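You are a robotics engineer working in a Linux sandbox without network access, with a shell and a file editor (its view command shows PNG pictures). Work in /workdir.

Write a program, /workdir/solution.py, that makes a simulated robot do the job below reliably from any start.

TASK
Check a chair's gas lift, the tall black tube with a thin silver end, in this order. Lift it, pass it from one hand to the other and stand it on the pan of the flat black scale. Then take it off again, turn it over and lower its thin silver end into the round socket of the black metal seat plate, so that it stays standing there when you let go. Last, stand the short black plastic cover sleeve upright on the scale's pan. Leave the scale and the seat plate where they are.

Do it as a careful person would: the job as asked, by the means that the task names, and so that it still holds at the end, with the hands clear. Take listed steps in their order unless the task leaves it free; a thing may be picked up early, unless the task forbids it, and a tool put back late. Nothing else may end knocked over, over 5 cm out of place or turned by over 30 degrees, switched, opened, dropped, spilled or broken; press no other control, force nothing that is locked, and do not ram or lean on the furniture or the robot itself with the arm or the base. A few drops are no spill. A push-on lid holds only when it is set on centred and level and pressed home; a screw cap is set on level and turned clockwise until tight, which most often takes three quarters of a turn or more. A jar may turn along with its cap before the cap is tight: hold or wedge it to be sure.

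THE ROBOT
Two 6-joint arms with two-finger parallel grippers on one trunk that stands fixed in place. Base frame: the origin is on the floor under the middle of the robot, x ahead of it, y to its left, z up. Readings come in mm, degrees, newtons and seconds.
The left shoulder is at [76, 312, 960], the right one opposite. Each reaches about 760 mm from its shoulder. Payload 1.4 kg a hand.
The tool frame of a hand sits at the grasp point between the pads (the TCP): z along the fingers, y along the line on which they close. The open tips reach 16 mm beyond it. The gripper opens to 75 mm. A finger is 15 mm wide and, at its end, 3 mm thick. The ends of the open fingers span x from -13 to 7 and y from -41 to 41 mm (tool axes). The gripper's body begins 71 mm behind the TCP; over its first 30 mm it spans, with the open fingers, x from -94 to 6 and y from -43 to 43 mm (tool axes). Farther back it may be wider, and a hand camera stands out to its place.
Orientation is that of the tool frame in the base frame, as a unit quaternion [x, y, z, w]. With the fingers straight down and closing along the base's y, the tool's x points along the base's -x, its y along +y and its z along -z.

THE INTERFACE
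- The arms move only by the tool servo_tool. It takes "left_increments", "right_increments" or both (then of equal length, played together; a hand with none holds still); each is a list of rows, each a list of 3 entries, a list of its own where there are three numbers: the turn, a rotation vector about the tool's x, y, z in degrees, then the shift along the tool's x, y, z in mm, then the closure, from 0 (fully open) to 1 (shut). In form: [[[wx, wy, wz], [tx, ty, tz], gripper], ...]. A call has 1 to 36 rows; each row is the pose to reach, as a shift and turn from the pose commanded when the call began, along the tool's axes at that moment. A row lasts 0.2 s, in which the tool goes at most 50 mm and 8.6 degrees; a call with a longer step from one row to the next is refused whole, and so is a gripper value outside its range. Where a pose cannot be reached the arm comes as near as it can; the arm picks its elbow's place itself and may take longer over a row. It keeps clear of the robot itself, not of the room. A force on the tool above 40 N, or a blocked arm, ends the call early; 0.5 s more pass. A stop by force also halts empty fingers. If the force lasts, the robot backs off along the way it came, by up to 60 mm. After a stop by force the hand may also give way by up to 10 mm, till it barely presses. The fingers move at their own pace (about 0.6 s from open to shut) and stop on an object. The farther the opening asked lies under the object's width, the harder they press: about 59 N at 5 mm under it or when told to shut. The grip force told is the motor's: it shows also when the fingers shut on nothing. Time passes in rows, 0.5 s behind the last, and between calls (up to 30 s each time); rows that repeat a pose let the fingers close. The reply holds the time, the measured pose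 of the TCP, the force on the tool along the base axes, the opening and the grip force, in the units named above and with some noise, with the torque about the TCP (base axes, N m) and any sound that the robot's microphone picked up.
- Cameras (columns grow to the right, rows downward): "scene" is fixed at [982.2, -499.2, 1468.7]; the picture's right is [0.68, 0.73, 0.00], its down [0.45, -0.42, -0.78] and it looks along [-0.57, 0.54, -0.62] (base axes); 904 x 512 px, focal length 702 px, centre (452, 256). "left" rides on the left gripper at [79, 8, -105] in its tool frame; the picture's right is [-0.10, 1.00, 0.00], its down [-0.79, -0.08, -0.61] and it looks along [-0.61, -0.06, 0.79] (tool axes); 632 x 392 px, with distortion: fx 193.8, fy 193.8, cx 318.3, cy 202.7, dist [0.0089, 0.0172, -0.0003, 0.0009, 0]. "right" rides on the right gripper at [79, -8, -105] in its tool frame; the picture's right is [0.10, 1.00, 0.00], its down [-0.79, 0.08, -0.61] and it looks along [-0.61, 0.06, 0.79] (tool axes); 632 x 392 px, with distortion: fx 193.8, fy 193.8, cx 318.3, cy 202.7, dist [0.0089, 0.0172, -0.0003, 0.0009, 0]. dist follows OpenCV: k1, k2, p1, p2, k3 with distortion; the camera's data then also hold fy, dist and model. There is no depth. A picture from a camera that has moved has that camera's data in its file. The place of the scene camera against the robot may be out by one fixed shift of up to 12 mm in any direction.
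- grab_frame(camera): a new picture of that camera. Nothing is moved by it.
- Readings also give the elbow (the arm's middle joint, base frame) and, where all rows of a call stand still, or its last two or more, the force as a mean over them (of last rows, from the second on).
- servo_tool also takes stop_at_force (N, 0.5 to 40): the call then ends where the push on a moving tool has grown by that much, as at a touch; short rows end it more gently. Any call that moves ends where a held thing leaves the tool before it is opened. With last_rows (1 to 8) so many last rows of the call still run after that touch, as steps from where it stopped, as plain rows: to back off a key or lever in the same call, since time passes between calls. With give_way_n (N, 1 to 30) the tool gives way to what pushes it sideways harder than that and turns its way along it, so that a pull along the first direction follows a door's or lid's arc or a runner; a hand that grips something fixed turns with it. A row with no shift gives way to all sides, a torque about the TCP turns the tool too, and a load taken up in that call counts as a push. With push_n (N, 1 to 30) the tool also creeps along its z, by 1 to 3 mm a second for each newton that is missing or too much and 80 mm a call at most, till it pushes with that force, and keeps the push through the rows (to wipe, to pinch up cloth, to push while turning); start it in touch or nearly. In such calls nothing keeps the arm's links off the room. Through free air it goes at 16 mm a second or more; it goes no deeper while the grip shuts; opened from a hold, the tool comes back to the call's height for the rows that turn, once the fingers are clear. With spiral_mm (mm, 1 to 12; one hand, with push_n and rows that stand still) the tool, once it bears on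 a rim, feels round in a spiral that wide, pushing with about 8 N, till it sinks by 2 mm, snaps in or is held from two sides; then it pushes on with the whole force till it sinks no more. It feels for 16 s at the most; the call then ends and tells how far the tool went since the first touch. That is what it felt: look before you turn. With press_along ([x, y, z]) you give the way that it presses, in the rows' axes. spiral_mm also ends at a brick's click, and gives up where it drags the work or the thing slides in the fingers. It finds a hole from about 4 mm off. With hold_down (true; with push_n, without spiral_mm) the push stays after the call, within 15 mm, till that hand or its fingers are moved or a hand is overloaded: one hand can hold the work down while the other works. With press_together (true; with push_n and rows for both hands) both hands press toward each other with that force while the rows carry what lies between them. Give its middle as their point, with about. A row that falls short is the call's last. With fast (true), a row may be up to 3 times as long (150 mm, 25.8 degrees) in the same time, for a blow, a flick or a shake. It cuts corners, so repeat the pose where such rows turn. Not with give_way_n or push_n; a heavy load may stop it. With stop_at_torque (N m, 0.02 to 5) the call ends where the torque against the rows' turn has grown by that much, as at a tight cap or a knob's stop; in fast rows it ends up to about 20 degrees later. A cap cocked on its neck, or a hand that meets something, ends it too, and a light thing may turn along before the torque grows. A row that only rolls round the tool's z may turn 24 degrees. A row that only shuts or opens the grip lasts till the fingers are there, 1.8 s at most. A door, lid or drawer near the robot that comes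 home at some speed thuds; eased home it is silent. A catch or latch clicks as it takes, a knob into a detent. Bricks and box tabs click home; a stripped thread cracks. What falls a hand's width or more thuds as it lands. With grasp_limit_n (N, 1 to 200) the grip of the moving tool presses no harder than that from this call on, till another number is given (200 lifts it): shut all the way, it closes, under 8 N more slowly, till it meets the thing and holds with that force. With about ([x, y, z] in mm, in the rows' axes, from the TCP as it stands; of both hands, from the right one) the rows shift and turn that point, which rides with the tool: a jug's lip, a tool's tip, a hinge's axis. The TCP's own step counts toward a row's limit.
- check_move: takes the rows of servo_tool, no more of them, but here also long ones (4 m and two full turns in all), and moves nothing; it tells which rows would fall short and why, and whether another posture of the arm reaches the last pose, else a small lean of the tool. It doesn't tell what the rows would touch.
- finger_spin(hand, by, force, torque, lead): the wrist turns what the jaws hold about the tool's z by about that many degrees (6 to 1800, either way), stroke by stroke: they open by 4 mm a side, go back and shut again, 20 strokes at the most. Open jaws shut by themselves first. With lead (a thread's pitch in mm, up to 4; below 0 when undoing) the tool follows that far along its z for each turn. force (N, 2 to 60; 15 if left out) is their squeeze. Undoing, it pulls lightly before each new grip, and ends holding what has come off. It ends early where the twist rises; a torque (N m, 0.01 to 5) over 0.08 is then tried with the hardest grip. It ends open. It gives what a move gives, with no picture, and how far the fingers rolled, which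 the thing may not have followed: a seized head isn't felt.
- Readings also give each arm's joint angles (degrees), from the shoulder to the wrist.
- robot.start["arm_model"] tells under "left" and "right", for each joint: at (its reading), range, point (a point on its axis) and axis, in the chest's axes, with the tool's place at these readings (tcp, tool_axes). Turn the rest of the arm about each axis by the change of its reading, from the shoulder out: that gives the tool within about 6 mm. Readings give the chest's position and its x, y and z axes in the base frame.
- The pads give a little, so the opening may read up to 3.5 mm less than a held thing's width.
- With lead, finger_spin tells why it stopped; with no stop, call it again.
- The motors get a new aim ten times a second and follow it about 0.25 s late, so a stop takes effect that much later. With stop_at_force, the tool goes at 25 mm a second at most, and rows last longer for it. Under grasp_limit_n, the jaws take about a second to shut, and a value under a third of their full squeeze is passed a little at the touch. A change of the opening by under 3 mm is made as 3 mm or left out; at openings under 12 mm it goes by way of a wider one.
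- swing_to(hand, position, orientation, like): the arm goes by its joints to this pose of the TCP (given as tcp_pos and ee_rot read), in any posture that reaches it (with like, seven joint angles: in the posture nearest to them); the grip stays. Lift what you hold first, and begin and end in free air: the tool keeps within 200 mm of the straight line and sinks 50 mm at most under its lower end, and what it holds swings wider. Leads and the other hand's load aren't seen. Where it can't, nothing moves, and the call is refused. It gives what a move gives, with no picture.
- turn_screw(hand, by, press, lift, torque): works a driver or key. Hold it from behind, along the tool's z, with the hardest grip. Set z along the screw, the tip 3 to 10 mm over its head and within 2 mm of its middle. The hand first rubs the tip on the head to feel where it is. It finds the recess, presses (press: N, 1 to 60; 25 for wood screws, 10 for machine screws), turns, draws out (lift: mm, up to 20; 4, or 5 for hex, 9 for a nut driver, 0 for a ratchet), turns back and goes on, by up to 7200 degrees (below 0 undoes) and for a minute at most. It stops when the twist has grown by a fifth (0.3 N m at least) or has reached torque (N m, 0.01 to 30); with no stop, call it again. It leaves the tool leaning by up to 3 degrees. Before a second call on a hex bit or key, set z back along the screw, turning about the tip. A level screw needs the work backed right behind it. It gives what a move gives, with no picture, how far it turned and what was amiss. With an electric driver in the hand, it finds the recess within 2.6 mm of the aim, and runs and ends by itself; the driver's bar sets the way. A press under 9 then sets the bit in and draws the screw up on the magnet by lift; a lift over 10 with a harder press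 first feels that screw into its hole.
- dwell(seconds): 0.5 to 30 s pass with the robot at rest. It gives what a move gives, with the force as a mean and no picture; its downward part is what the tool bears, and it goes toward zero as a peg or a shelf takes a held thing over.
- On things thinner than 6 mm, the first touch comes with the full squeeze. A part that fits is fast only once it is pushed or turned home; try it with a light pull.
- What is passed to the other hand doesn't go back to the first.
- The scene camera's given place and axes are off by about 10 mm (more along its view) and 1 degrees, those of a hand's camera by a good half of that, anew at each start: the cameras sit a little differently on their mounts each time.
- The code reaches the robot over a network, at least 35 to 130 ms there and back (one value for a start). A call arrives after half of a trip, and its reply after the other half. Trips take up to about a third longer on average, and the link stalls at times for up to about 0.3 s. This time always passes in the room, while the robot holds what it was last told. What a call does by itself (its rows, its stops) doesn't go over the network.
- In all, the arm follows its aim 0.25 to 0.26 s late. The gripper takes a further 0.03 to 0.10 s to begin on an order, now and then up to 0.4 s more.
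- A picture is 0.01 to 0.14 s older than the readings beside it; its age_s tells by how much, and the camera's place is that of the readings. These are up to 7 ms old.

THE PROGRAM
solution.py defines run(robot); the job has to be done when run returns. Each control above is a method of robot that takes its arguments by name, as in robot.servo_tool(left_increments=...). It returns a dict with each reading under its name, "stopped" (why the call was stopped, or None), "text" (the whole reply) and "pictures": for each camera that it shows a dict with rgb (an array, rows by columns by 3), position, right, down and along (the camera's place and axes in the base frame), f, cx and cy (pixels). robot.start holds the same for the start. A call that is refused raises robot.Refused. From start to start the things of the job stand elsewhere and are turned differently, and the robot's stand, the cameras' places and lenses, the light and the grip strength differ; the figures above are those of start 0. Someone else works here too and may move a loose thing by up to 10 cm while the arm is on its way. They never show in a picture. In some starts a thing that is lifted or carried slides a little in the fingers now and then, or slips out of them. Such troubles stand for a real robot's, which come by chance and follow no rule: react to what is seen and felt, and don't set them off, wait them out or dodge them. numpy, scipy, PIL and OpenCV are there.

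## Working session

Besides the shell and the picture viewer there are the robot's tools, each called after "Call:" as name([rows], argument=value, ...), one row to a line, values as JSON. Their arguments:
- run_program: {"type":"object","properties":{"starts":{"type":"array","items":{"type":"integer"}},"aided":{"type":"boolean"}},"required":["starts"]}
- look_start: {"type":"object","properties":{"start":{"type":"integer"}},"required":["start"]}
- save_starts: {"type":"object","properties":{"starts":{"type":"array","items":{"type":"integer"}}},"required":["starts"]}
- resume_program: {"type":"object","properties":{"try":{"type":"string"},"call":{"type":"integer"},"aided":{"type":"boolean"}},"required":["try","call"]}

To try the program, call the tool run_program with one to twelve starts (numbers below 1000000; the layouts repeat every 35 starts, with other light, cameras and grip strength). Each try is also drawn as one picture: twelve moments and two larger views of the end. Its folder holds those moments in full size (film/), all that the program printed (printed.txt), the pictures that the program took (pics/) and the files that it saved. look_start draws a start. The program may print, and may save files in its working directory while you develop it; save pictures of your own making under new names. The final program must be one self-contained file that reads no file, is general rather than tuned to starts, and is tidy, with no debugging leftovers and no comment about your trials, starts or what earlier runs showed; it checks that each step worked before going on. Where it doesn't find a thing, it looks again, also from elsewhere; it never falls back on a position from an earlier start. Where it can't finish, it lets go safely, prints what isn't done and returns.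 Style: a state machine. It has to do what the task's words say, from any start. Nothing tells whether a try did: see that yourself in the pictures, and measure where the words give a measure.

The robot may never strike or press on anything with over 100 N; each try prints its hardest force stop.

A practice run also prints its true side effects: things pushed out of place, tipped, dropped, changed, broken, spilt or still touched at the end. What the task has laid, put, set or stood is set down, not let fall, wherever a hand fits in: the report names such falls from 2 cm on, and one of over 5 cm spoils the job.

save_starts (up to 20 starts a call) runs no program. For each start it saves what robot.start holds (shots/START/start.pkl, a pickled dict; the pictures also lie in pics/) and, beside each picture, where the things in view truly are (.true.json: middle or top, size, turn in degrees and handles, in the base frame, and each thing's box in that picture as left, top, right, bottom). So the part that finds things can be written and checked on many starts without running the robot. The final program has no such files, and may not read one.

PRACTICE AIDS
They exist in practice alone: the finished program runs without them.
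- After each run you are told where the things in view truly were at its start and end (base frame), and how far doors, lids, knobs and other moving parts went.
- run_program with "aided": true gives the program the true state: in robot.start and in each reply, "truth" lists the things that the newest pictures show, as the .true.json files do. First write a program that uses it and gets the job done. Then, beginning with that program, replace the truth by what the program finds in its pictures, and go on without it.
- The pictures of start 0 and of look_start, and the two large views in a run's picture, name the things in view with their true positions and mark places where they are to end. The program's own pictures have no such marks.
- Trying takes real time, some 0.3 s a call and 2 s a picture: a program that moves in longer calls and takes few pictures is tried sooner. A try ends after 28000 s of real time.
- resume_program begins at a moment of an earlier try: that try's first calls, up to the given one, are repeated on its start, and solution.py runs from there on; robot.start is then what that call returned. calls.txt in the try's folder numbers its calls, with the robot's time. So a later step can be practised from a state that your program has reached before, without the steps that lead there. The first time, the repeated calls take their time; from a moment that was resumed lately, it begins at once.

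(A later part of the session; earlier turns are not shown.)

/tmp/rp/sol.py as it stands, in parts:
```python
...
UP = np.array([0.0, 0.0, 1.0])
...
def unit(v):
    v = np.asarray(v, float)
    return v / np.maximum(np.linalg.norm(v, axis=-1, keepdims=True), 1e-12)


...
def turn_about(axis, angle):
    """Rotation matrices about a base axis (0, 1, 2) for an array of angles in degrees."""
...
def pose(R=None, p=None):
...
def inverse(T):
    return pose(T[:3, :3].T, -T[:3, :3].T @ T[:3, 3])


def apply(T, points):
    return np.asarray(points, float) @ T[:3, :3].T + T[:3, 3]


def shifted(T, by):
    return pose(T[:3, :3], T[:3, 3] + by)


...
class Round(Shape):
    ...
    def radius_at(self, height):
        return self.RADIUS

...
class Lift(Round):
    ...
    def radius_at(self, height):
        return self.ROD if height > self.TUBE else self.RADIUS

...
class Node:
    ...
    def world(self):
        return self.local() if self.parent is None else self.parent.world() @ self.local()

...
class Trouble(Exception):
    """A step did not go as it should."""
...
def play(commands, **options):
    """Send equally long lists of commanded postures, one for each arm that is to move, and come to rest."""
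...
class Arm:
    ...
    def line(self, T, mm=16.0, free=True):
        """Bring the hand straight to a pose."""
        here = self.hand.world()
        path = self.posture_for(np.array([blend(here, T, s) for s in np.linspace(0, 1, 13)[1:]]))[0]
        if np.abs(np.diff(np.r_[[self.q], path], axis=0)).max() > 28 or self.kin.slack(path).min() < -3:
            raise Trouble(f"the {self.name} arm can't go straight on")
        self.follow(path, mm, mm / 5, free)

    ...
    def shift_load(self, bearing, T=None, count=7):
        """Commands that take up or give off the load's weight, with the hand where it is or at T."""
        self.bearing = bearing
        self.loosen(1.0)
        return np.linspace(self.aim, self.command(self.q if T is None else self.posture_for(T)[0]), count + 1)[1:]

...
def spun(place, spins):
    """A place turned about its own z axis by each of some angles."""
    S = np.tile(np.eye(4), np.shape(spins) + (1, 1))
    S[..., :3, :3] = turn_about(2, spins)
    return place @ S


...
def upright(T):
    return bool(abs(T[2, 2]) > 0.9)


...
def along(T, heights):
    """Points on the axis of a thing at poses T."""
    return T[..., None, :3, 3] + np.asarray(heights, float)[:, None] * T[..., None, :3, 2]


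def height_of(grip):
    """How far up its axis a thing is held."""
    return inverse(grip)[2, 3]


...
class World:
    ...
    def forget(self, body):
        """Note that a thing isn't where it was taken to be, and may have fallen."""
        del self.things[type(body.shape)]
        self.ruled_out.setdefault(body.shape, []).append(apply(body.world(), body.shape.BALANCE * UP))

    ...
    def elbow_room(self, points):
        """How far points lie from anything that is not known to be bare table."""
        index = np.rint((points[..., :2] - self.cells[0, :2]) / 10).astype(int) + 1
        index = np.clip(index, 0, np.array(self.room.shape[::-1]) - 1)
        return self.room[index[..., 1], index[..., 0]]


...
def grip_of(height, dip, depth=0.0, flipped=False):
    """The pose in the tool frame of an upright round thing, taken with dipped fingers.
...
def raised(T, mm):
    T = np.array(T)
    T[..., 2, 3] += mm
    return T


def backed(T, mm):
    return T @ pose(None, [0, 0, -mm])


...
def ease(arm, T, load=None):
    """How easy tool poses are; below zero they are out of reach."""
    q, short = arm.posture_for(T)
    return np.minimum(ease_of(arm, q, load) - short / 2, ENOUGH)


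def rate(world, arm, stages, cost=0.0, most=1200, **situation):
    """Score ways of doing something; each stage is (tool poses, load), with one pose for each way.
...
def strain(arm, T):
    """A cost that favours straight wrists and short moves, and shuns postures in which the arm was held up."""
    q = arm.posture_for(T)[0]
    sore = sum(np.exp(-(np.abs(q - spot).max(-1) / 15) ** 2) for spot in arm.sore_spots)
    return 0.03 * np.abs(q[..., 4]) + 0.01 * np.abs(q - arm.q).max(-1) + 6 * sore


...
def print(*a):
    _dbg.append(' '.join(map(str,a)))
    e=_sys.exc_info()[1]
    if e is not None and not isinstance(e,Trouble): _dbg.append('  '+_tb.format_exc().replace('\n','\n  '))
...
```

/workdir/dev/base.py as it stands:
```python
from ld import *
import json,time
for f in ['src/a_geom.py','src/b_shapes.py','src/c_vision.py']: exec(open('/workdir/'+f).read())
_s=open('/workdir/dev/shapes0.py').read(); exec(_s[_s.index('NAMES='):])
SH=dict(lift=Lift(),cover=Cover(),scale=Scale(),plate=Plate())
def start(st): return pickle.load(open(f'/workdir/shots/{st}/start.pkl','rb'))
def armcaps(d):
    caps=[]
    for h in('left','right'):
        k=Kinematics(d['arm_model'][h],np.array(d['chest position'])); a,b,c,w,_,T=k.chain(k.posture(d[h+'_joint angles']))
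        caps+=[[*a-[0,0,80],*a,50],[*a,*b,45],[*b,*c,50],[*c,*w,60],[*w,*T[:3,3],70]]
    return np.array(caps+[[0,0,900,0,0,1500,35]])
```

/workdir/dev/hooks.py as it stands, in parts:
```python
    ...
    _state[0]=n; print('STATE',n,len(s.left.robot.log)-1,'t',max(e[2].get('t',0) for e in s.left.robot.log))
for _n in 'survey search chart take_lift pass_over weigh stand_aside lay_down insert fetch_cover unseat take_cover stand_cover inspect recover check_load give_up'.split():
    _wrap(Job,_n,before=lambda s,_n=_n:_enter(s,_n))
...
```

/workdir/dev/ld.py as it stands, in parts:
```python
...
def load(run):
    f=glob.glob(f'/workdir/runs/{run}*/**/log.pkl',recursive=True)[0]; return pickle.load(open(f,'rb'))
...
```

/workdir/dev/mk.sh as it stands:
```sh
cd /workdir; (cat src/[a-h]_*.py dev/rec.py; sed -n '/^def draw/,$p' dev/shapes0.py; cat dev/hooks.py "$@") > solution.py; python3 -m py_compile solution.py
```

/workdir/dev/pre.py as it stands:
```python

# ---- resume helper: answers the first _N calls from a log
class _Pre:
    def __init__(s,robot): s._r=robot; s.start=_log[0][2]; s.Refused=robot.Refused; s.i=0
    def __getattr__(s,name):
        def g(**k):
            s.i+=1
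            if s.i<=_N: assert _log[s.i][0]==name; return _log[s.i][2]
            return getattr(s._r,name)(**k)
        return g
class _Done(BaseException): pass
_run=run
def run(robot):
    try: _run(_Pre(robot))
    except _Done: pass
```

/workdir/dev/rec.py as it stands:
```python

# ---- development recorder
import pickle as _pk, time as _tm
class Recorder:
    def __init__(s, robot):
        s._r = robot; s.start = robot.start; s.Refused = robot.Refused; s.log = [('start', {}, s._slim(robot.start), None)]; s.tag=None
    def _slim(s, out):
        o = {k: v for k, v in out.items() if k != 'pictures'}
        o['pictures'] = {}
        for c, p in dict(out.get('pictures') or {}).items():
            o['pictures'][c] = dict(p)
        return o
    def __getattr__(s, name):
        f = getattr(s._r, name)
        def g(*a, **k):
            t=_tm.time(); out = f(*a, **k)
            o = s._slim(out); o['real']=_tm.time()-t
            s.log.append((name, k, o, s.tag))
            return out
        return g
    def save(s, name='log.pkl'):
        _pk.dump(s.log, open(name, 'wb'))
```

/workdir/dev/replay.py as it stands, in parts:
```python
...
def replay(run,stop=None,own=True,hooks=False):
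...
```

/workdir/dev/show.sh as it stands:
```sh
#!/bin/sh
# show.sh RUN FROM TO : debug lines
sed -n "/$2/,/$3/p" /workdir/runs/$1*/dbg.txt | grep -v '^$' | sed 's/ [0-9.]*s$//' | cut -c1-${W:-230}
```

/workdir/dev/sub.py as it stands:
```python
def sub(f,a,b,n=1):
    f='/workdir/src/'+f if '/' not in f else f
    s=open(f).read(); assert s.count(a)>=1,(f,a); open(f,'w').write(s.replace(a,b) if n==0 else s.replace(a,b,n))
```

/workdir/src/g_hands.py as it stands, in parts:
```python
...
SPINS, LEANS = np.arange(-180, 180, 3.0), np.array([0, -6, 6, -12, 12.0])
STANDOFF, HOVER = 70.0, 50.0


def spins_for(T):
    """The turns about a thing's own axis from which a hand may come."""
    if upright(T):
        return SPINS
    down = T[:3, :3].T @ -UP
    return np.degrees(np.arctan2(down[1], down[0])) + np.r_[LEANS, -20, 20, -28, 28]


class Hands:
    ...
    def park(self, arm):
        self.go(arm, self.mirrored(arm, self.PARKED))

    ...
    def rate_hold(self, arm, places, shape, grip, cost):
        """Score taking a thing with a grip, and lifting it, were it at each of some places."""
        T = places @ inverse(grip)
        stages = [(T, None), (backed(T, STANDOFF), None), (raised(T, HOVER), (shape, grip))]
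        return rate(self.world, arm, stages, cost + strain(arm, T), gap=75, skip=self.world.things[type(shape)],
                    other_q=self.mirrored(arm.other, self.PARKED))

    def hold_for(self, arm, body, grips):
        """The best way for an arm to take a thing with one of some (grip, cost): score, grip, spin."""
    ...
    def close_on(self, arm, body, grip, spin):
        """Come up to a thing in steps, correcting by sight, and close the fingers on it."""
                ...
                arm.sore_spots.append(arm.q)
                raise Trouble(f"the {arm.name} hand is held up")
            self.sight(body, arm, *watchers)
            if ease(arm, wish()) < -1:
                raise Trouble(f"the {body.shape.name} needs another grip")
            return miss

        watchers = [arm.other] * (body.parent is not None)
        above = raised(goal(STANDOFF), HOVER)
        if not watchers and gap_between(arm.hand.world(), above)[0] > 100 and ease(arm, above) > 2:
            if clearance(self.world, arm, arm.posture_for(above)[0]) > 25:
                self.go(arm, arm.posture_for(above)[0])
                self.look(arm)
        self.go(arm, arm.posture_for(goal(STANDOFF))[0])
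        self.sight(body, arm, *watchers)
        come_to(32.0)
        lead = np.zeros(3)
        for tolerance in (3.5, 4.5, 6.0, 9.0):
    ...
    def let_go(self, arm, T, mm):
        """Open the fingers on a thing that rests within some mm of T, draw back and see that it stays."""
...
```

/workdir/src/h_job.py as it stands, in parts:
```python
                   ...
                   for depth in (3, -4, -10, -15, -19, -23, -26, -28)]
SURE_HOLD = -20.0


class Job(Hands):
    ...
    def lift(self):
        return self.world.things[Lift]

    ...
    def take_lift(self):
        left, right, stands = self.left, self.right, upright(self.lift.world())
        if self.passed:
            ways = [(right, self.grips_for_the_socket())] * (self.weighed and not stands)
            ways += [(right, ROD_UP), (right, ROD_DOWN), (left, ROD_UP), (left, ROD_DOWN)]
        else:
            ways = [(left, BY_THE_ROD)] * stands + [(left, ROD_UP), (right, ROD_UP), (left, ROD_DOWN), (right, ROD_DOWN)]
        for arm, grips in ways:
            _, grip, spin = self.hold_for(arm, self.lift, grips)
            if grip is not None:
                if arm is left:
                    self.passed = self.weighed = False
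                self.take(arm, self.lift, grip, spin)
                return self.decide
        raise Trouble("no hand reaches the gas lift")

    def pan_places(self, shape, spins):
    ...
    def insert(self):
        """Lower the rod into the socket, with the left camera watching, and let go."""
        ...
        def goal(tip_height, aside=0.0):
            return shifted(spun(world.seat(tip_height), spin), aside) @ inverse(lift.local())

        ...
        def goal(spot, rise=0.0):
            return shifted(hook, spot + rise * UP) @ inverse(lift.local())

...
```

```bash
cd /workdir; W=190 sh dev/show.sh 026_start41 'STATE lay_down' 'STATE recover 1[3-9]' | head -70; cat runs/026_start41/calls.txt | sed -n '85,112p' | cut -c1-160
```

```text
STATE lay_down 87 t 149.1
  90 go r 3 [-25, 60, -28, 55, -19, -83] [0.7 -0.8 -0.0][0.0 -0.2 -0.0]
  reconsidered
  L92 sr se:95/98 sc:96/- ga:90/92 co:99/- | [477.8 -579.6 787.9] t90.2 err [-0.2 -2.6 -1.1] 90 s133 dip18 dep-4
  93 line r [-3.5 1.1 -2.0][0.1 0.6 0.0]
  L95 sr se:95/98 sc:96/- ga:86/86 co:99/- | [468.7 -575.6 752.2] t90.3 err [-1.3 -2.6 -0.8] 90 s135 dip18 dep-3
  96 line r [1.8 -3.4 8.1][-0.6 -0.3 -0.4]
  reconsidered
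  L99 sr se:94/97 sc:96/- ga:90/92 co:99/- | [474.5 -579.4 738.2] t90.3 err [-1.5 -4.4 -1.8] 90 s135 dip18 dep-5
  100 grip r 0.0 74.6
  101 line r [1.3 -0.5 1.7][-0.1 -0.4 0.1]
  L103 sr se:94/96 sc:96/- ga:88/72 co:99/- | [467.8 -572.5 739.8] t90.0 err [-1.2 -1.5 -0.2] 90
STATE take_lift 103 t 188.6
  hold right -5.6 [-9.0 -0.0 112.0] dip -18
  105 go r 2 [-53, 52, -17, 48, 21, 68] [3.0 -1.3 2.6][-0.9 -0.1 0.2]
  L107 sr se:94/- sc:96/- ga:87/83 co:99/- | [467.9 -572.4 739.8] t90.0 err [-1.1 -1.4 -0.2] 90
  108 line r [-3.2 0.3 -1.9][0.5 0.4 -0.3]
  L110 sr se:94/- sc:96/- ga:87/76 co:99/- | [468.0 -572.0 739.8] t90.0 err [-1.0 -1.0 -0.2] 90
  111 line r [2.3 -1.2 2.0][-0.2 -0.5 0.0]
  L113 sr se:94/- sc:96/- ga:85/76 co:99/- | [468.2 -572.0 739.8] t90.0 err [-0.8 -1.0 -0.2] 90
  114 grip r 1.0 49.4
  116 line r [-0.5 0.6 -1.0][0.1 0.2 -0.1]
  L118 sr se:95/86 sc:96/- ga:93/80 co:99/- | [469.9 -569.8 788.9] t89.4 err [0.9 2.2 0.9] 90 s109 dip-18 dep-10
STATE fetch_cover 118 t 215.5
  hold left -24.5 [-15.0 0.0 60.0] dip 21
  hold right -41.7 [-26.0 0.0 64.5] dip 18
Trouble in fetch_cover: stopped in row 16 (right hand): the held thing left the tool; the commanded pose is now the measured one
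STATE recover 119 t 224.6
  121 grip r 0.0 74.9
  122 line r [1.0 -1.1 1.5][0.1 -0.3 0.0]
  L125 slr se:95/-/- sc:96/-/- co:99/99/-
STATE search 125 t 232.7
  L128 slr se:95/-/- sc:96/-/- co:99/99/-
  find gas lift 0.38 [731.9 -514.6 715.0][0.0 0.0 1.0]
  find gas lift 0.75 [689.7 -726.6 739.8][0.2 1.0 0.0]
  find gas lift 0.28 [780.3 304.7 715.0][0.0 0.0 1.0]
  find gas lift 0.48 [669.6 597.6 739.8][-0.0 -1.0 0.0]
  find gas lift 0.41 [691.5 -732.8 715.0][0.0 0.0 1.0]
  find gas lift 0.57 [684.2 -727.3 739.8][0.2 1.0 0.0]
  L131 slr se:95/-/- sc:96/-/- co:99/99/- ga:87/-/80 | [723.3 -586.5 739.8] t90.0 err [-0.7 -0.5 -0.2] 90
STATE take_lift 131 t 232.7
  hold right -inf None
  hold right -inf None
  hold right -inf None
  hold left -inf None
  hold left -inf None
Trouble in take_lift: no hand reaches the gas lift
STATE recover 131 t 232.7
85 149.1 s servo_tool
86 149.2 s grab_frame
87 149.2 s grab_frame
88 160.3 s servo_tool
89 168.1 s servo_tool
90 170.0 s servo_tool
91 170.1 s grab_frame
92 170.1 s grab_frame
93 174.6 s servo_tool
94 174.7 s grab_frame
95 174.7 s grab_frame
96 179.3 s servo_tool
97 181.6 s servo_tool
98 181.7 s grab_frame
99 181.7 s grab_frame
100 184.9 s servo_tool
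101 188.6 s servo_tool
102 188.7 s grab_frame
103 188.8 s grab_frame
104 197.6 s servo_tool
105 199.3 s servo_tool
106 199.4 s grab_frame
107 199.4 s grab_frame
108 203.3 s servo_tool
109 203.3 s grab_frame
110 203.4 s grab_frame
111 207.0 s servo_tool
112 207.1 s grab_frame
```

View /workdir/runs/026_start41/film.png

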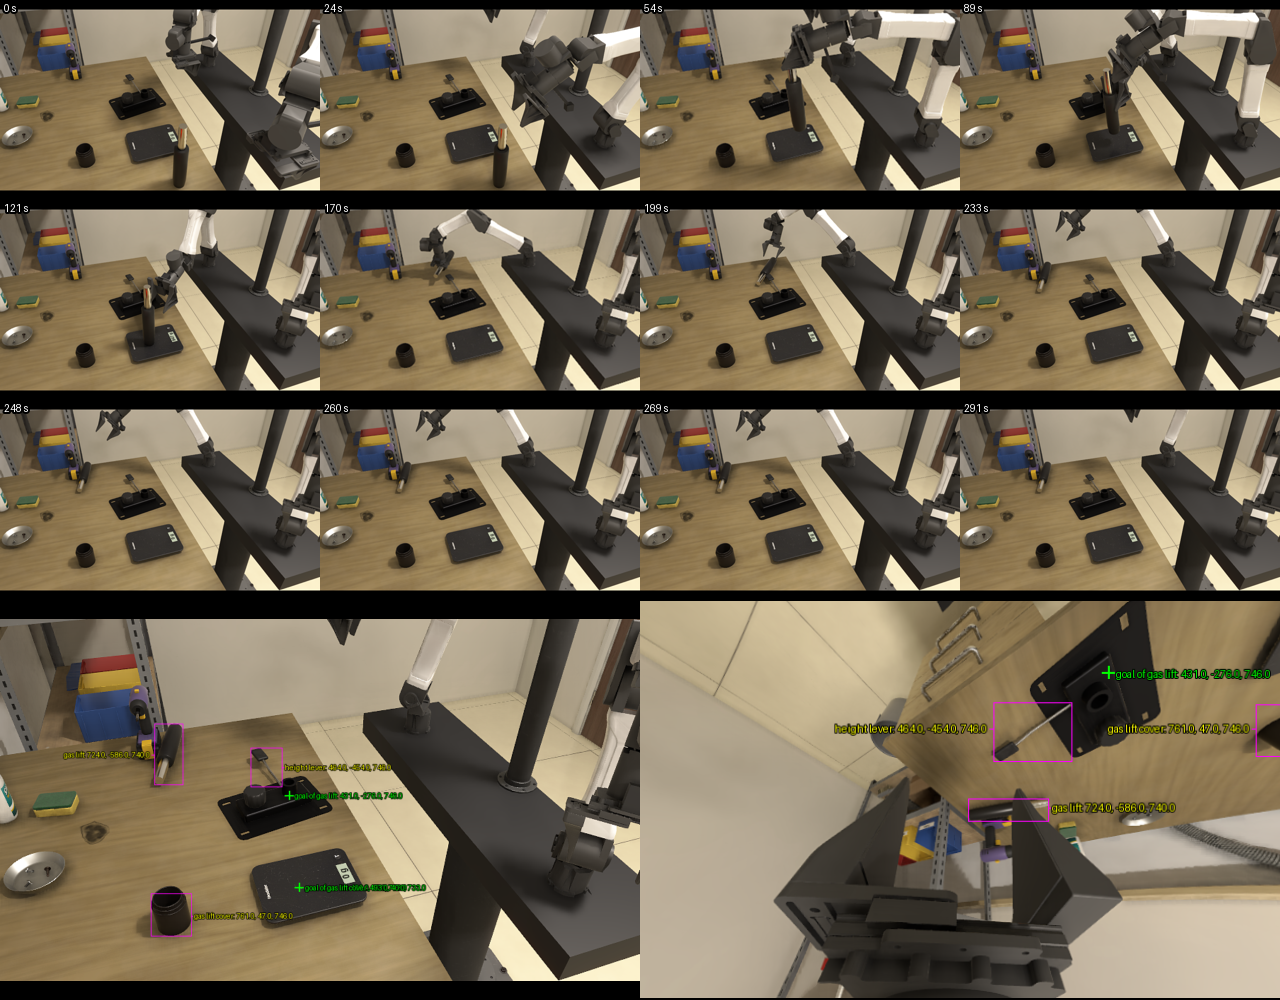

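```bash
cd /workdir/dev; cat > t21.py <<'EOF'
from replay import *
L=load('026_start41')
for i in range(116,126):
    e=L[i]
    if e[0]!='grab_frame': print(i,e[2]['t'],e[2]['right_tcp_pos'],e[2]['right_finger_gap'],(e[2]['stopped'] or '')[:40],[l for l in e[2]['text'].split('\n') if 'sound' in l],[(t['centre'],t['tilt']) for t in e[2].get('truth',[]) if t['name']=='gas lift'])
J,G,loc=replay('026_start41',132)
g=type('g',(),G); W=J.world; a=J.right; T=J.lift.world()
print(T.round(2)); print(a.error.round(1))
for h in (60,112,128,170,235,270):
  for dip in (-60,-45,-30,-18,0,18,30,45,60):
    grip=g.grip_of(h,dip,-5) 
    down=T[:3,:3].T@-UP; s0=np.degrees(np.arctan2(down[1],down[0])); leans=np.array([-60,-45,-35,-28,-15,0,15,28,35,45,60])
    row=[]
    for fl in (False,True):
        grip=g.grip_of(h,dip*(-1 if fl else 1),-5,fl)
        row.append(g.ease(a,g.spun(T,s0+leans)@inverse(grip)).round(0))
    r=np.maximum(*row)
    if r.max()>0: print(h,dip,r.astype(int))
EOF
python3 t21.py
```

```text
116 215.5 [446.7, -610.6, 804.4] 49.4  [] [([469.0, -572.0, 788.0], 90)]
119 224.6 [624.0, -575.4, 960.6] 0.0 stopped in row 16 (right hand): the held [] [([724.0, -586.0, 740.0], 90)]
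120 226.6 [624.0, -575.4, 960.7] 0.0  [] [([724.0, -586.0, 740.0], 90)]
121 228.9 [624.1, -575.1, 960.8] 74.9  [] [([724.0, -586.0, 740.0], 90)]
122 232.7 [573.2, -565.7, 1008.1] 74.9  [] [([724.0, -586.0, 740.0], 90)]
Trouble in fetch_cover: stopped in row 16 (right hand): the held thing left the tool; the commanded pose is now the measured one
Trouble in take_lift: no hand reaches the gas lift
replay: End('end at 132')
[[   0.     -0.97    0.23  689.75]
 [   0.      0.23    0.97 -727.57]
 [  -1.      0.      0.    739.8 ]
 [   0.      0.      0.      1.  ]]
[-0.1  0.1  0.1  2.6  0.5 -2.5 13.   0.9 -6.  -0.   0.2 -0. ]
60 0 [   7   -9  -24  -36  -61  -92 -123 -156 -175 -200 -233]
60 18 [   5   -9  -23  -34  -57  -85 -114 -142 -160 -185 -218]
60 30 [   8   -6  -20  -32  -57  -82 -108 -132 -150 -173 -205]
60 45 [   6   -7  -20  -30  -53  -81 -102 -121 -136 -158 -188]
112 -18 [   8   -9  -25  -38  -64  -96 -128 -163 -182 -206 -237]
112 0 [  11   -2  -18  -30  -56  -87 -118 -152 -171 -196 -229]
112 18 [  11   -3  -18  -30  -54  -82 -111 -141 -159 -183 -216]
112 30 [  12    0  -15  -27  -52  -81 -107 -133 -151 -174 -205]
112 45 [   9   -3  -17  -28  -51  -80 -104 -124 -140 -161 -190]
128 -30 [   2  -16  -32  -45  -70 -101 -134 -168 -185 -205 -232]
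128 -18 [  10   -6  -23  -36  -62  -94 -125 -161 -180 -204 -235]
128 0 [  12   -1  -16  -29  -54  -86 -117 -151 -170 -195 -228]
128 18 [  12   -1  -16  -29  -53  -82 -111 -141 -159 -183 -216]
128 30 [  13    1  -14  -26  -51  -81 -108 -134 -151 -174 -205]
128 45 [  10   -3  -16  -28  -51  -80 -104 -126 -141 -162 -190]
170 -30 [   8   -9  -25  -38  -64  -95 -128 -162 -177 -198 -225]
170 -18 [  13   -1  -17  -30  -57  -89 -120 -157 -175 -199 -229]
170 0 [  14    3  -13  -26  -52  -84 -115 -149 -168 -193 -226]
170 18 [  14    4  -13  -25  -52  -82 -111 -141 -159 -183 -215]
170 30 [  14    4  -12  -24  -50  -82 -109 -136 -153 -176 -206]
170 45 [  10   -3  -17  -28  -52  -81 -107 -131 -146 -166 -193]
235 -45 [   3  -14  -30  -42  -65  -94 -126 -153 -166 -184 -208]
235 -30 [  13   -1  -17  -30  -56  -87 -119 -152 -167 -189 -217]
235 -18 [  15    5  -12  -25  -52  -84 -116 -151 -168 -191 -222]
235 0 [  15    5  -12  -24  -50  -82 -114 -148 -167 -192 -225]
235 18 [  15    6  -10  -23  -50  -82 -113 -144 -162 -186 -217]
235 30 [  14    4  -12  -25  -51  -82 -112 -142 -158 -180 -210]
235 45 [   9   -5  -20  -32  -56  -85 -113 -140 -154 -173 -199]
270 -45 [   7   -9  -25  -36  -61  -90 -120 -147 -161 -179 -204]
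270 -30 [  14    2  -14  -27  -53  -85 -116 -147 -163 -185 -213]
270 -18 [  15    6  -10  -23  -50  -83 -115 -148 -165 -188 -220]
270 0 [  14    4  -12  -25  -51  -83 -114 -149 -167 -192 -225]
270 18 [  15    6  -10  -23  -50  -83 -115 -147 -164 -188 -219]
270 30 [  14    3  -14  -26  -52  -84 -115 -146 -162 -184 -213]
270 45 [   7   -9  -24  -36  -60  -89 -119 -146 -159 -178 -202]
```

```bash
cd /workdir; for r in 58 59 38 62; do echo "== $r"; grep -E "^STATE|^Trouble|find|hold" runs/026_start$r/dbg.txt | cut -c1-110 | awk '/^STATE/{printf "%s(%s) ", $2,$3; next} /^Trouble/{print "\n" $0}' ; echo; done; W=170 sh dev/show.sh 026_start58 'STATE insert' 'STATE take_cover' | cut -c1-170 | awk '{print $1,$3,$4,$5,$(NF-3),$(NF-2),$(NF-1),$NF}' | head -50
```

```text
== 58
survey(0) search(7) chart(18) take_lift(24) pass_over(42) weigh(65) take_lift(81) lay_down(95) take_lift(110) fetch_cover(125) insert(125) take_cover(238) 
Trouble in take_cover: the cover sleeve has been moved
recover(243) take_cover(247) unseat(247) fetch_cover(264) fetch_cover(283) insert(283) take_cover(313) stand_cover(332) inspect(347) 
== 59
survey(0) chart(7) take_lift(13) 
Trouble in take_lift: stopped in row 6 (left hand): the held thing left the tool; the commanded pose is now th
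recover(29) search(35) take_lift(41) pass_over(55) weigh(78) take_lift(94) lay_down(107) take_lift(122) fetch_cover(137) insert(137) take_cover(171) 
Trouble in take_cover: the cover sleeve has been moved
recover(180) take_cover(184) stand_cover(204) inspect(218) 
== 38
survey(0) chart(7) take_lift(13) pass_over(31) weigh(54) take_lift(70) 
Trouble in take_lift: stopped in row 8 (right hand): the held thing left the tool; the commanded pose is now t
recover(82) check_load(87) weigh(90) take_lift(106) lay_down(120) take_lift(137) fetch_cover(152) insert(152) take_cover(184) stand_cover(202) inspect(217) 
== 62
survey(0) chart(9) take_lift(15) 
Trouble in take_lift: stopped in row 8 (left hand): the held thing left the tool; the commanded pose is now th
recover(31) search(37) take_lift(43) pass_over(57) weigh(80) take_lift(96) lay_down(109) take_lift(125) fetch_cover(140) insert(140) take_cover(169) stand_cover(188) inspect(202) 
STATE 125 t 228.0 insert 125 t 228.0
127 r 2 [4, -0.9 4.3][0.2 -0.1 -0.1]
128 l 1 [-45, 0.8 -0.2][0.2 -0.0 0.2]
L131 se:93/-/94 sc:97/-/- co:97/-/98 tip [-2.2 -3.6 113.3]
L136 se:93/95/- sc:97/-/- co:98/98/91 tip [-1.5 0.3 69.9]
L140 se:93/95/- sc:97/-/- co:97/97/88 tip [-0.7 0.5 67.5]
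L144 se:93/97/- sc:97/-/- co:97/96/80 tip [7.8 1.7 60.9]
L149 se:93/93/- sc:97/-/- co:97/98/90 tip [-2.3 2.1 66.8]
L153 se:93/95/- sc:97/-/- co:97/97/88 tip [-1.6 -0.2 68.4]
L157 se:93/92/- sc:97/-/- co:97/97/89 tip [-2.2 2.1 65.8]
L161 se:93/94/- sc:97/-/- co:97/98/83 tip [-2.1 0.3 65.6]
L165 se:93/97/- sc:97/-/- co:97/96/85 tip [5.7 1.2 60.9]
L169 se:93/95/- sc:97/-/- co:97/96/87 tip [-1.5 0.0 66.0]
L173 se:93/95/- sc:97/-/- co:98/96/85 tip [0.0 -1.8 69.0]
L177 se:93/96/- sc:97/-/- co:97/97/83 tip [-0.0 0.3 66.5]
L181 se:93/96/- sc:97/-/- co:98/97/86 tip [-0.9 -1.9 67.4]
L185 se:93/97/- sc:97/-/- co:97/98/89 tip [0.3 -2.2 66.8]
L189 se:93/98/- sc:97/-/- co:97/98/84 tip [2.2 -1.9 60.2]
L194 se:93/95/- sc:97/-/- co:98/97/82 tip [-0.9 -0.1 67.3]
L198 se:93/95/- sc:97/-/- co:97/97/87 tip [-0.3 1.7 66.8]
L202 se:93/95/- sc:97/-/- co:97/97/84 tip [-1.2 1.1 66.5]
L206 se:93/95/- sc:97/-/- co:98/98/81 tip [0.1 0.7 66.4]
L210 se:93/98/- sc:97/-/- co:97/98/90 tip [7.7 2.0 60.8]
L215 se:93/95/- sc:97/-/- co:97/98/83 tip [-4.1 -1.2 66.6]
L219 se:93/95/- sc:97/-/- co:97/98/80 tip [-1.5 1.1 66.5]
L224 se:93/96/- sc:97/-/- co:98/98/84 tip [-1.6 -0.8 67.3]
L228 se:93/99/- sc:97/-/- co:98/98/85 tip [-0.4 -0.2 51.4]
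229 r [1.1 -0.8 tip [3.3 -0.6 32.1]
L234 se:93/97/- sc:97/-/- co:97/98/87 tip [0.7 -1.0 30.7]
235 r 0.0 74.6 grip r 0.0 74.6
236 r [1.5 -0.5 -0.5 3.2][0.1 -0.4 -0.0]
L238 se:93/- sc:97/- co:97/92 tip [-0.0 -0.7 31.0]
STATE 238 t 447.0 take_cover 238 t 447.0
STATE 283 t 556.4 insert 283 t 556.4
284 r 2 [3, 1.8 -0.1][0.1 0.1 0.1]
285 l 1 [-45, -1.7 0.8][-0.3 -0.4 0.1]
L288 se:93/-/92 sc:97/-/- co:99/-/98 tip [0.2 2.1 113.6]
L293 se:92/97/- sc:97/-/- co:99/98/85 tip [1.3 -2.8 67.6]
L298 se:93/97/- sc:97/-/- co:99/98/84 tip [0.2 -0.2 66.2]
L303 se:93/98/- sc:97/-/- co:99/98/89 tip [-0.3 -0.8 49.6]
304 r [0.3 -1.4 tip [1.6 -1.1 31.7]
L309 se:92/96/- sc:98/-/- co:99/98/91 tip [0.7 -1.3 30.5]
310 r 0.0 74.6 grip r 0.0 74.6
311 r [0.5 1.0 1.0 1.7][0.1 -0.6 -0.2]
L313 se:93/- sc:97/- co:99/95 tip [0.0 -1.1 31.0]
STATE 313 t 624.9 take_cover 313 t 624.9
```

```bash
cd /workdir; cat > /tmp/e4.py <<'EOF'
import sys; sys.path.insert(0,'/workdir/dev')
from sub import sub
sub('g_hands.py','''    return np.degrees(np.arctan2(down[1], down[0])) + np.r_[LEANS, -20, 20, -28, 28]
''','''    return np.degrees(np.arctan2(down[1], down[0])) + np.r_[LEANS, -20, 20, -28, 28, -37, 37, -46, 46]


def opening_for(body, grip):
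    """The fingers come wide open, except to the rod of a lying lift, where the table is in their way."""
    thin = body.shape.radius_at(height_of(grip)) == Lift.ROD
    return 44.0 if thin and not upright(body.world()) else OPEN
''')
sub('g_hands.py','STANDOFF, HOVER = 70.0, 50.0','STANDOFF, HOVER, OPEN = 70.0, 50.0, 75.0')
sub('g_hands.py','''        T = places @ inverse(grip)
        stages = [(T, None), (backed(T, STANDOFF), None), (raised(T, HOVER), (shape, grip))]
        return rate(self.world, arm, stages, cost + strain(arm, T), gap=75, skip=self.world.things[type(shape)],
''','''        T, body = places @ inverse(grip), self.world.things[type(shape)]
        stages = [(T, None), (backed(T, STANDOFF), None), (raised(T, HOVER), (shape, grip))]
        return rate(self.world, arm, stages, cost + strain(arm, T), gap=opening_for(body, grip), skip=body,
''')
sub('g_hands.py','gap=75','gap=OPEN',0); sub('h_job.py','gap=75','gap=OPEN',0)
sub('g_hands.py','''        above = raised(goal(STANDOFF), HOVER)
''','''        if opening_for(body, grip) < OPEN:
            arm.grip(1 - opening_for(body, grip) / OPEN)
        above = raised(goal(STANDOFF), HOVER)
''')
sub('h_job.py','''SURE_HOLD = -20.0
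''','''BY_AN_END = [(grip_of(height, dip, -11, flipped), abs(dip) / 15) for height in (230, 265, 35)
             for dip in (0, 25, -25, 50, -50) for flipped in (False, True)]
SURE_HOLD = -20.0
''')
sub('h_job.py','''        raise Trouble("no hand reaches the gas lift")
''','''        return self.drag_lift

    def drag_lift(self):
        """The lift has rolled too far off to be lifted, so pinch one of its ends and drag it nearer."""
        world, lift, start = self.world, self.lift, self.lift.world()
        holds = [(arm, *self.hold_for(arm, lift, BY_AN_END)) for arm in self.arms]
        arm, _, grip, spin = max(holds, key=lambda hold: hold[1])
        if grip is None or upright(start):
            world.forget(lift)
            raise Trouble("no hand reaches the gas lift")
        ways = turn_about(2, np.arange(-45, 46, 15)) @ unit((arm.kin.foot - apply(start, Lift.BALANCE * UP)) * [1, 1, 0])
        places = np.array([shifted(spun(start, spins_for(start)[0]), mm * way) for mm in (70, 100, 130, 160) for way in ways])
        room = world.elbow_room(along(places, np.linspace(15, Lift.LENGTH - 15, 6))).min(-1)
        score = self.rate_hold(arm, places, lift.shape, grip, np.maximum(70 - room, 0) / 3)
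        if not np.isfinite(score).any():
            raise Trouble("there is no room to drag the gas lift")
        self.park(arm.other)
        self.close_on(arm, lift, grip, spin)
        play({arm: arm.shift_load(0.4)})
        arm.line(places[score.argmax()] @ inverse(grip), 8.0, free=False)
        play({arm: arm.shift_load(0.0)})
        self.let_go(arm, places[score.argmax()], 15)
        return self.decide
''')
sub('/workdir/dev/hooks.py','inspect recover check_load','inspect recover drag_lift check_load')
EOF
python3 /tmp/e4.py; sh dev/mk.sh; cat dev/exp5.py | head -20; ls dev/exp*; cd dev; cat > t22.py <<'EOF'
from replay import *
J,G,loc=replay('026_start41',133,own=False,hooks=True)
print('\n'.join(l[:200] for l in G['_dbg'][-14:]))
for l in loc:
    if 'room' in l and 'score' in l: print(l['room'].round(),l['score'].round(1),l['places'][l['score'].argmax()][:3,3],l['spin']-G['spins_for'](l['start'])[0])
EOF
python3 t22.py
```

```text
_log=_pk.load(open('/workdir/runs/020_start40/log.pkl','rb')); _N=NCALL
def _exp(J):
    a=J.left; W=J.world
    J.park(J.right)
    def rel():
        G=inverse(J.cover.world())@a.hand.world(); tip=apply(G,[0,0,16]); return f'tip {tip[:2]@unit(G[:2,2]):.1f} side {tip[:2]@unit(G[:2,1]):.1f} h {tip[2]:.1f} dip {-np.degrees(np.arcsin(G[2,2])):.1f}'
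    for k,(h,d,dep,sq) in enumerate(TRIALS):
        body=J.cover; spins=np.arange(-180,180,1.)
        grip=grip_of(h,d,dep); q,short=a.posture_for(spun(body.world(),spins)@inverse(grip))
        spin=spins[(np.abs(q[:,4])+100*short+1000*(a.kin.slack(q)<3)+1000*(np.abs(q[:,5])>20)).argmin()]
        Cover.SQUEEZE=sq; Cover.RADIUS=33.3
        print('TRIAL',h,d,dep,sq)
        g=a.grip
        def grip_(c,**o):
            if c: print('  closing',rel())
            g(c,**o)
            if c: print('  gap',a.gap); a.gap=max(a.gap,60) if a.gap>45 else a.gap
        a.grip=grip_
        try:
            J.close_on(a,body,grip,spin)
dev/exp1.py
dev/exp2.py
dev/exp3.py
dev/exp4.py
dev/exp5.py
dev/exp6.py
replay: End('end at 133')
  find gas lift 0.41 [691.5 -732.8 715.0][0.0 0.0 1.0]
  find gas lift 0.57 [684.2 -727.3 739.8][0.2 1.0 0.0]
  L131 slr se:95/-/- sc:96/-/- co:99/99/- ga:87/-/80 | [723.3 -586.5 739.8] t90.0 err [-0.7 -0.5 -0.2] 90 1.2s
STATE take_lift 131 t 232.7
  hold right -inf None
  hold right -inf None
  hold right -inf None
  hold left -inf None
  hold left -inf None
STATE drag_lift 131 t 232.7
  hold left -inf None
  hold right -19.1 [-11.0 -0.0 230.0] dip 25
Trouble in drag_lift: there is no room to drag the gas lift
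STATE recover 131 t 232.7
```

```bash
cd /workdir; cat > /tmp/e5.py <<'EOF'
import sys; sys.path.insert(0,'/workdir/dev')
from sub import sub
sub('h_job.py','''        places = np.array([shifted(spun(start, spins_for(start)[0]), mm * way) for mm in (70, 100, 130, 160) for way in ways])
''','''        rolled = spun(start, spins_for(start)[:len(LEANS)])
        places = np.concatenate([pose(None, mm * way) @ rolled for mm in range(70, 260, 30) for way in ways])
''')
sub('h_job.py','''np.maximum(70 - room, 0) / 3)''','''np.maximum(70 - room, 0) / 2)''')
EOF
python3 /tmp/e5.py; sh dev/mk.sh; cd dev; python3 t22.py | tail -22
```

```text
STATE take_lift 131 t 232.7
  hold right -inf None
  hold right -inf None
  hold right -inf None
  hold left -inf None
  hold left -inf None
STATE drag_lift 131 t 232.7
  hold left -inf None
  hold right -19.1 [-11.0 -0.0 230.0] dip 25
  132 grip r 0.41333333333333333 74.9
[67. 67. 67. 67. 67. 75. 75. 75. 75. 75. 93. 93. 93. 93. 93. 95. 95. 95. 95. 95. 75. 75. 75. 75. 75. 55. 55. 55. 55. 55. 35. 35. 35. 35. 35. 83. 83. 83. 83. 83. 97. 97. 97. 97. 97. 93. 93. 93. 93.
 93. 95. 95. 95. 95. 95. 75. 75. 75. 75. 75. 55. 55. 55. 55. 55. 25. 25. 25. 25. 25. 97. 97. 97. 97. 97. 69. 69. 69. 69. 69. 59. 59. 59. 59. 59. 75. 75. 75. 75. 75. 85. 85. 85. 85. 85. 45. 45. 45.
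 45. 45. 15. 15. 15. 15. 15. 81. 81. 81. 81. 81. 45. 45. 45. 45. 45. 31. 31. 31. 31. 31. 47. 47. 47. 47. 47. 85. 85. 85. 85. 85. 45. 45. 45. 45. 45.  5.  5.  5.  5.  5. 65. 65. 65. 65. 65. 31. 31.
 31. 31. 31.  5.  5.  5.  5.  5. 35. 35. 35. 35. 35. 61. 61. 61. 61. 61. 45. 45. 45. 45. 45. -5. -5. -5. -5. -5. 53. 53. 53. 53. 53.  5.  5.  5.  5.  5. -5. -5. -5. -5. -5. 15. 15. 15. 15. 15. 31.
 31. 31. 31. 31. 45. 45. 45. 45. 45. -5. -5. -5. -5. -5. 35. 35. 35. 35. 35. -5. -5. -5. -5. -5. -5. -5. -5. -5. -5. -5. -5. -5. -5. -5. 15. 15. 15. 15. 15. 15. 15. 15. 15. 15. -5. -5. -5. -5. -5.] [ -inf  -inf  -inf  -inf  -inf  -inf  -inf  -inf  -inf  -inf  -inf  -inf  -inf  -inf  -inf  -inf  -inf  -inf  -inf  -inf  -inf  -inf  -inf  -inf  -inf  -inf  -inf  -inf  -inf  -inf  -inf  -inf  -inf
  -inf  -inf  -inf  -inf  -inf  -inf  -inf  -inf  -inf  -inf  -inf  -inf  -inf  -inf  -inf  -inf  -inf  -inf  -inf  -inf  -inf  -inf  -inf  -inf  -inf  -inf  -inf  -inf  -inf  -inf  -inf  -inf  -inf
  -inf  -inf  -inf  -inf  -inf  -inf  -inf  -inf  -inf  -inf  -inf  -inf  -inf  -inf  -inf  -inf  -inf  -inf  -inf  -inf  -inf  -inf -11.6  -inf  -inf  -inf  -inf  -9.5  -inf  -inf  -inf  -inf -24.8
  -inf  -inf  -inf  -inf  -inf  -inf  -inf  -inf  -inf  -inf  -inf  -inf  -inf  -inf  -inf  -inf  -inf  -inf  -inf -27.6  -inf  -inf -22.3  -inf -14.1  -inf  -inf  -8.4  -inf  -1.2  -inf  -inf -24.2
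  -inf -15.5  -inf  -inf  -inf  -inf -41.9  -inf  -inf  -inf  -inf  -inf  -inf  -inf  -inf  -inf -34.2  -inf  -inf -42.9  -inf -36.7  -inf -30.9 -19.9  -inf -18.7  -inf -13.3  -5.7  -inf  -5.7  -inf
 -24.3 -15.3  -inf -13.6  -inf  -inf -48.5  -inf -40.2  -inf  -inf  -inf  -inf  -inf  -inf  -inf  -inf  -inf -44.   -inf -53.5 -43.5  -inf -44.3  -inf -33.7 -34.   -inf -36.8  -inf -29.5 -31.1 -36.8
 -33.   -inf -24.5 -25.2 -34.2 -27.8  -inf -50.8 -41.4  -inf -38.6  -inf  -inf  -inf  -inf  -inf  -inf  -inf  -inf  -inf -65.   -inf -50.4 -51.5  -inf -52.5  -inf -50.1 -50.2 -53.7 -51.6  -inf  -inf
  -inf  -inf  -inf  -inf  -inf  -inf -46.2  -inf  -inf -42.7 -38.6  -inf -38.5  -inf] [ 532.4 -698.6  739.8] -46.0
```

```bash
cd /workdir; cat > dev/res.sh <<'EOF'
# res.sh RUN N [extra.py]: dev build that answers the first N calls from a run's log
cd /workdir; echo "import pickle as _pk; _log=_pk.load(open('/workdir/runs/$1/log.pkl','rb')); _N=$2" > /tmp/head.py; sh dev/mk.sh /tmp/head.py dev/pre.py $3
EOF
sh dev/res.sh 026_start41 131; tail -3 solution.py
```

```text
def run(robot):
    try: _run(_Pre(robot))
    except _Done: pass
```

Call:
resume_program(try="026_start41", call=131, aided=true)

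```text
start 41: the program ran to its end; ended at 1097 s after 320 calls; force stops 0; side effects: none; picture: runs/027_start41/film.png
truly, at the start (base frame, mm): gas lift middle [443.0, 257.0, 860.0], turned 24.0 degrees; parts scale pan top [493.0, 40.0, 733.0], turned -90.0 degrees; gas lift socket top [431.0, -276.0, 746.0], turned -80.0 degrees; gas lift cover middle [761.0, 47.0, 746.0], turned 56.0 degrees; parts scale tare button middle [389.0, -15.0, 734.0], slid to -0.0 (shut 0.0, open 2.0); parts scale middle [475.0, 40.0, 724.0], turned -90.0 degrees; seat plate middle [475.0, -268.0, 746.0], turned -80.0 degrees; tilt tension knob middle [526.0, -259.0, 764.0], turned to 0.0 degrees (shut 0.0, open 720.0)
truly, at the end (base frame, mm): gas lift middle [431.0, -276.0, 891.0], turned 57.0 degrees; parts scale pan top [493.0, 40.0, 733.0], turned -90.0 degrees; gas lift socket top [431.0, -276.0, 746.0], turned -80.0 degrees; gas lift cover middle [502.0, 35.0, 764.0], turned 38.0 degrees; height lever middle [464.0, -454.0, 746.0], turned to -0.0 degrees (shut 0.0, open 6.0)
truly, parts that move: parts scale tare button slides from 0 (shut) to 2 (open) mm: -0 at the start, -0 to -0 on the way, -0 at the end; tilt tension knob turns from 0 (shut) to 720 (open) degrees: 0 at the start, 0 to 0 on the way, 0 at the end; height lever turns from 0 (shut) to 6 (open) degrees: -0 at the start, -0 to -0 on the way, -0 at the end; inner sleeve of the cover slides from 0 (shut) to 46 (open) mm: -0 at the start, -0 to -0 on the way, -0 at the end; middle sleeve of the cover slides from 0 (shut) to 46 (open) mm: -0 at the start, -0 to -0 on the way, -0 at the end; driver bit turns from 0 (shut) to 360 (open) degrees: -0 at the start, -0 to -0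 on the way, 0 at the end; top drawer slides from 0 (shut) to 380 (open) mm: 0 at the start, 0 to 0 on the way, 0 at the end; pack release turns from 0 (shut) to 12 (open) degrees: -0 at the start, -0 to -0 on the way, -0 at the end
ked; the commanded pose is now the measure
Trouble in insert: out of reach, approached as far as the arm can: row 6 (row 6: joint 4 at its end (1 is at t
Trouble in recover: out of reach, approached as far as the arm can: row 2 (row 2: joint 4 at its end (1 is at 
Trouble in recover: out of reach, approached as far as the arm can: row 3 (row 3: joint 4 at its end (1 is at 
Trouble in recover: out of reach, approached as far as the arm can: row 4 (row 4: joint 4 at its end (1 is at 
Trouble in recover: out of reach, approached as far as the arm can: row 8 (row 8: joint 4 at its end (1 is at 
OK
```

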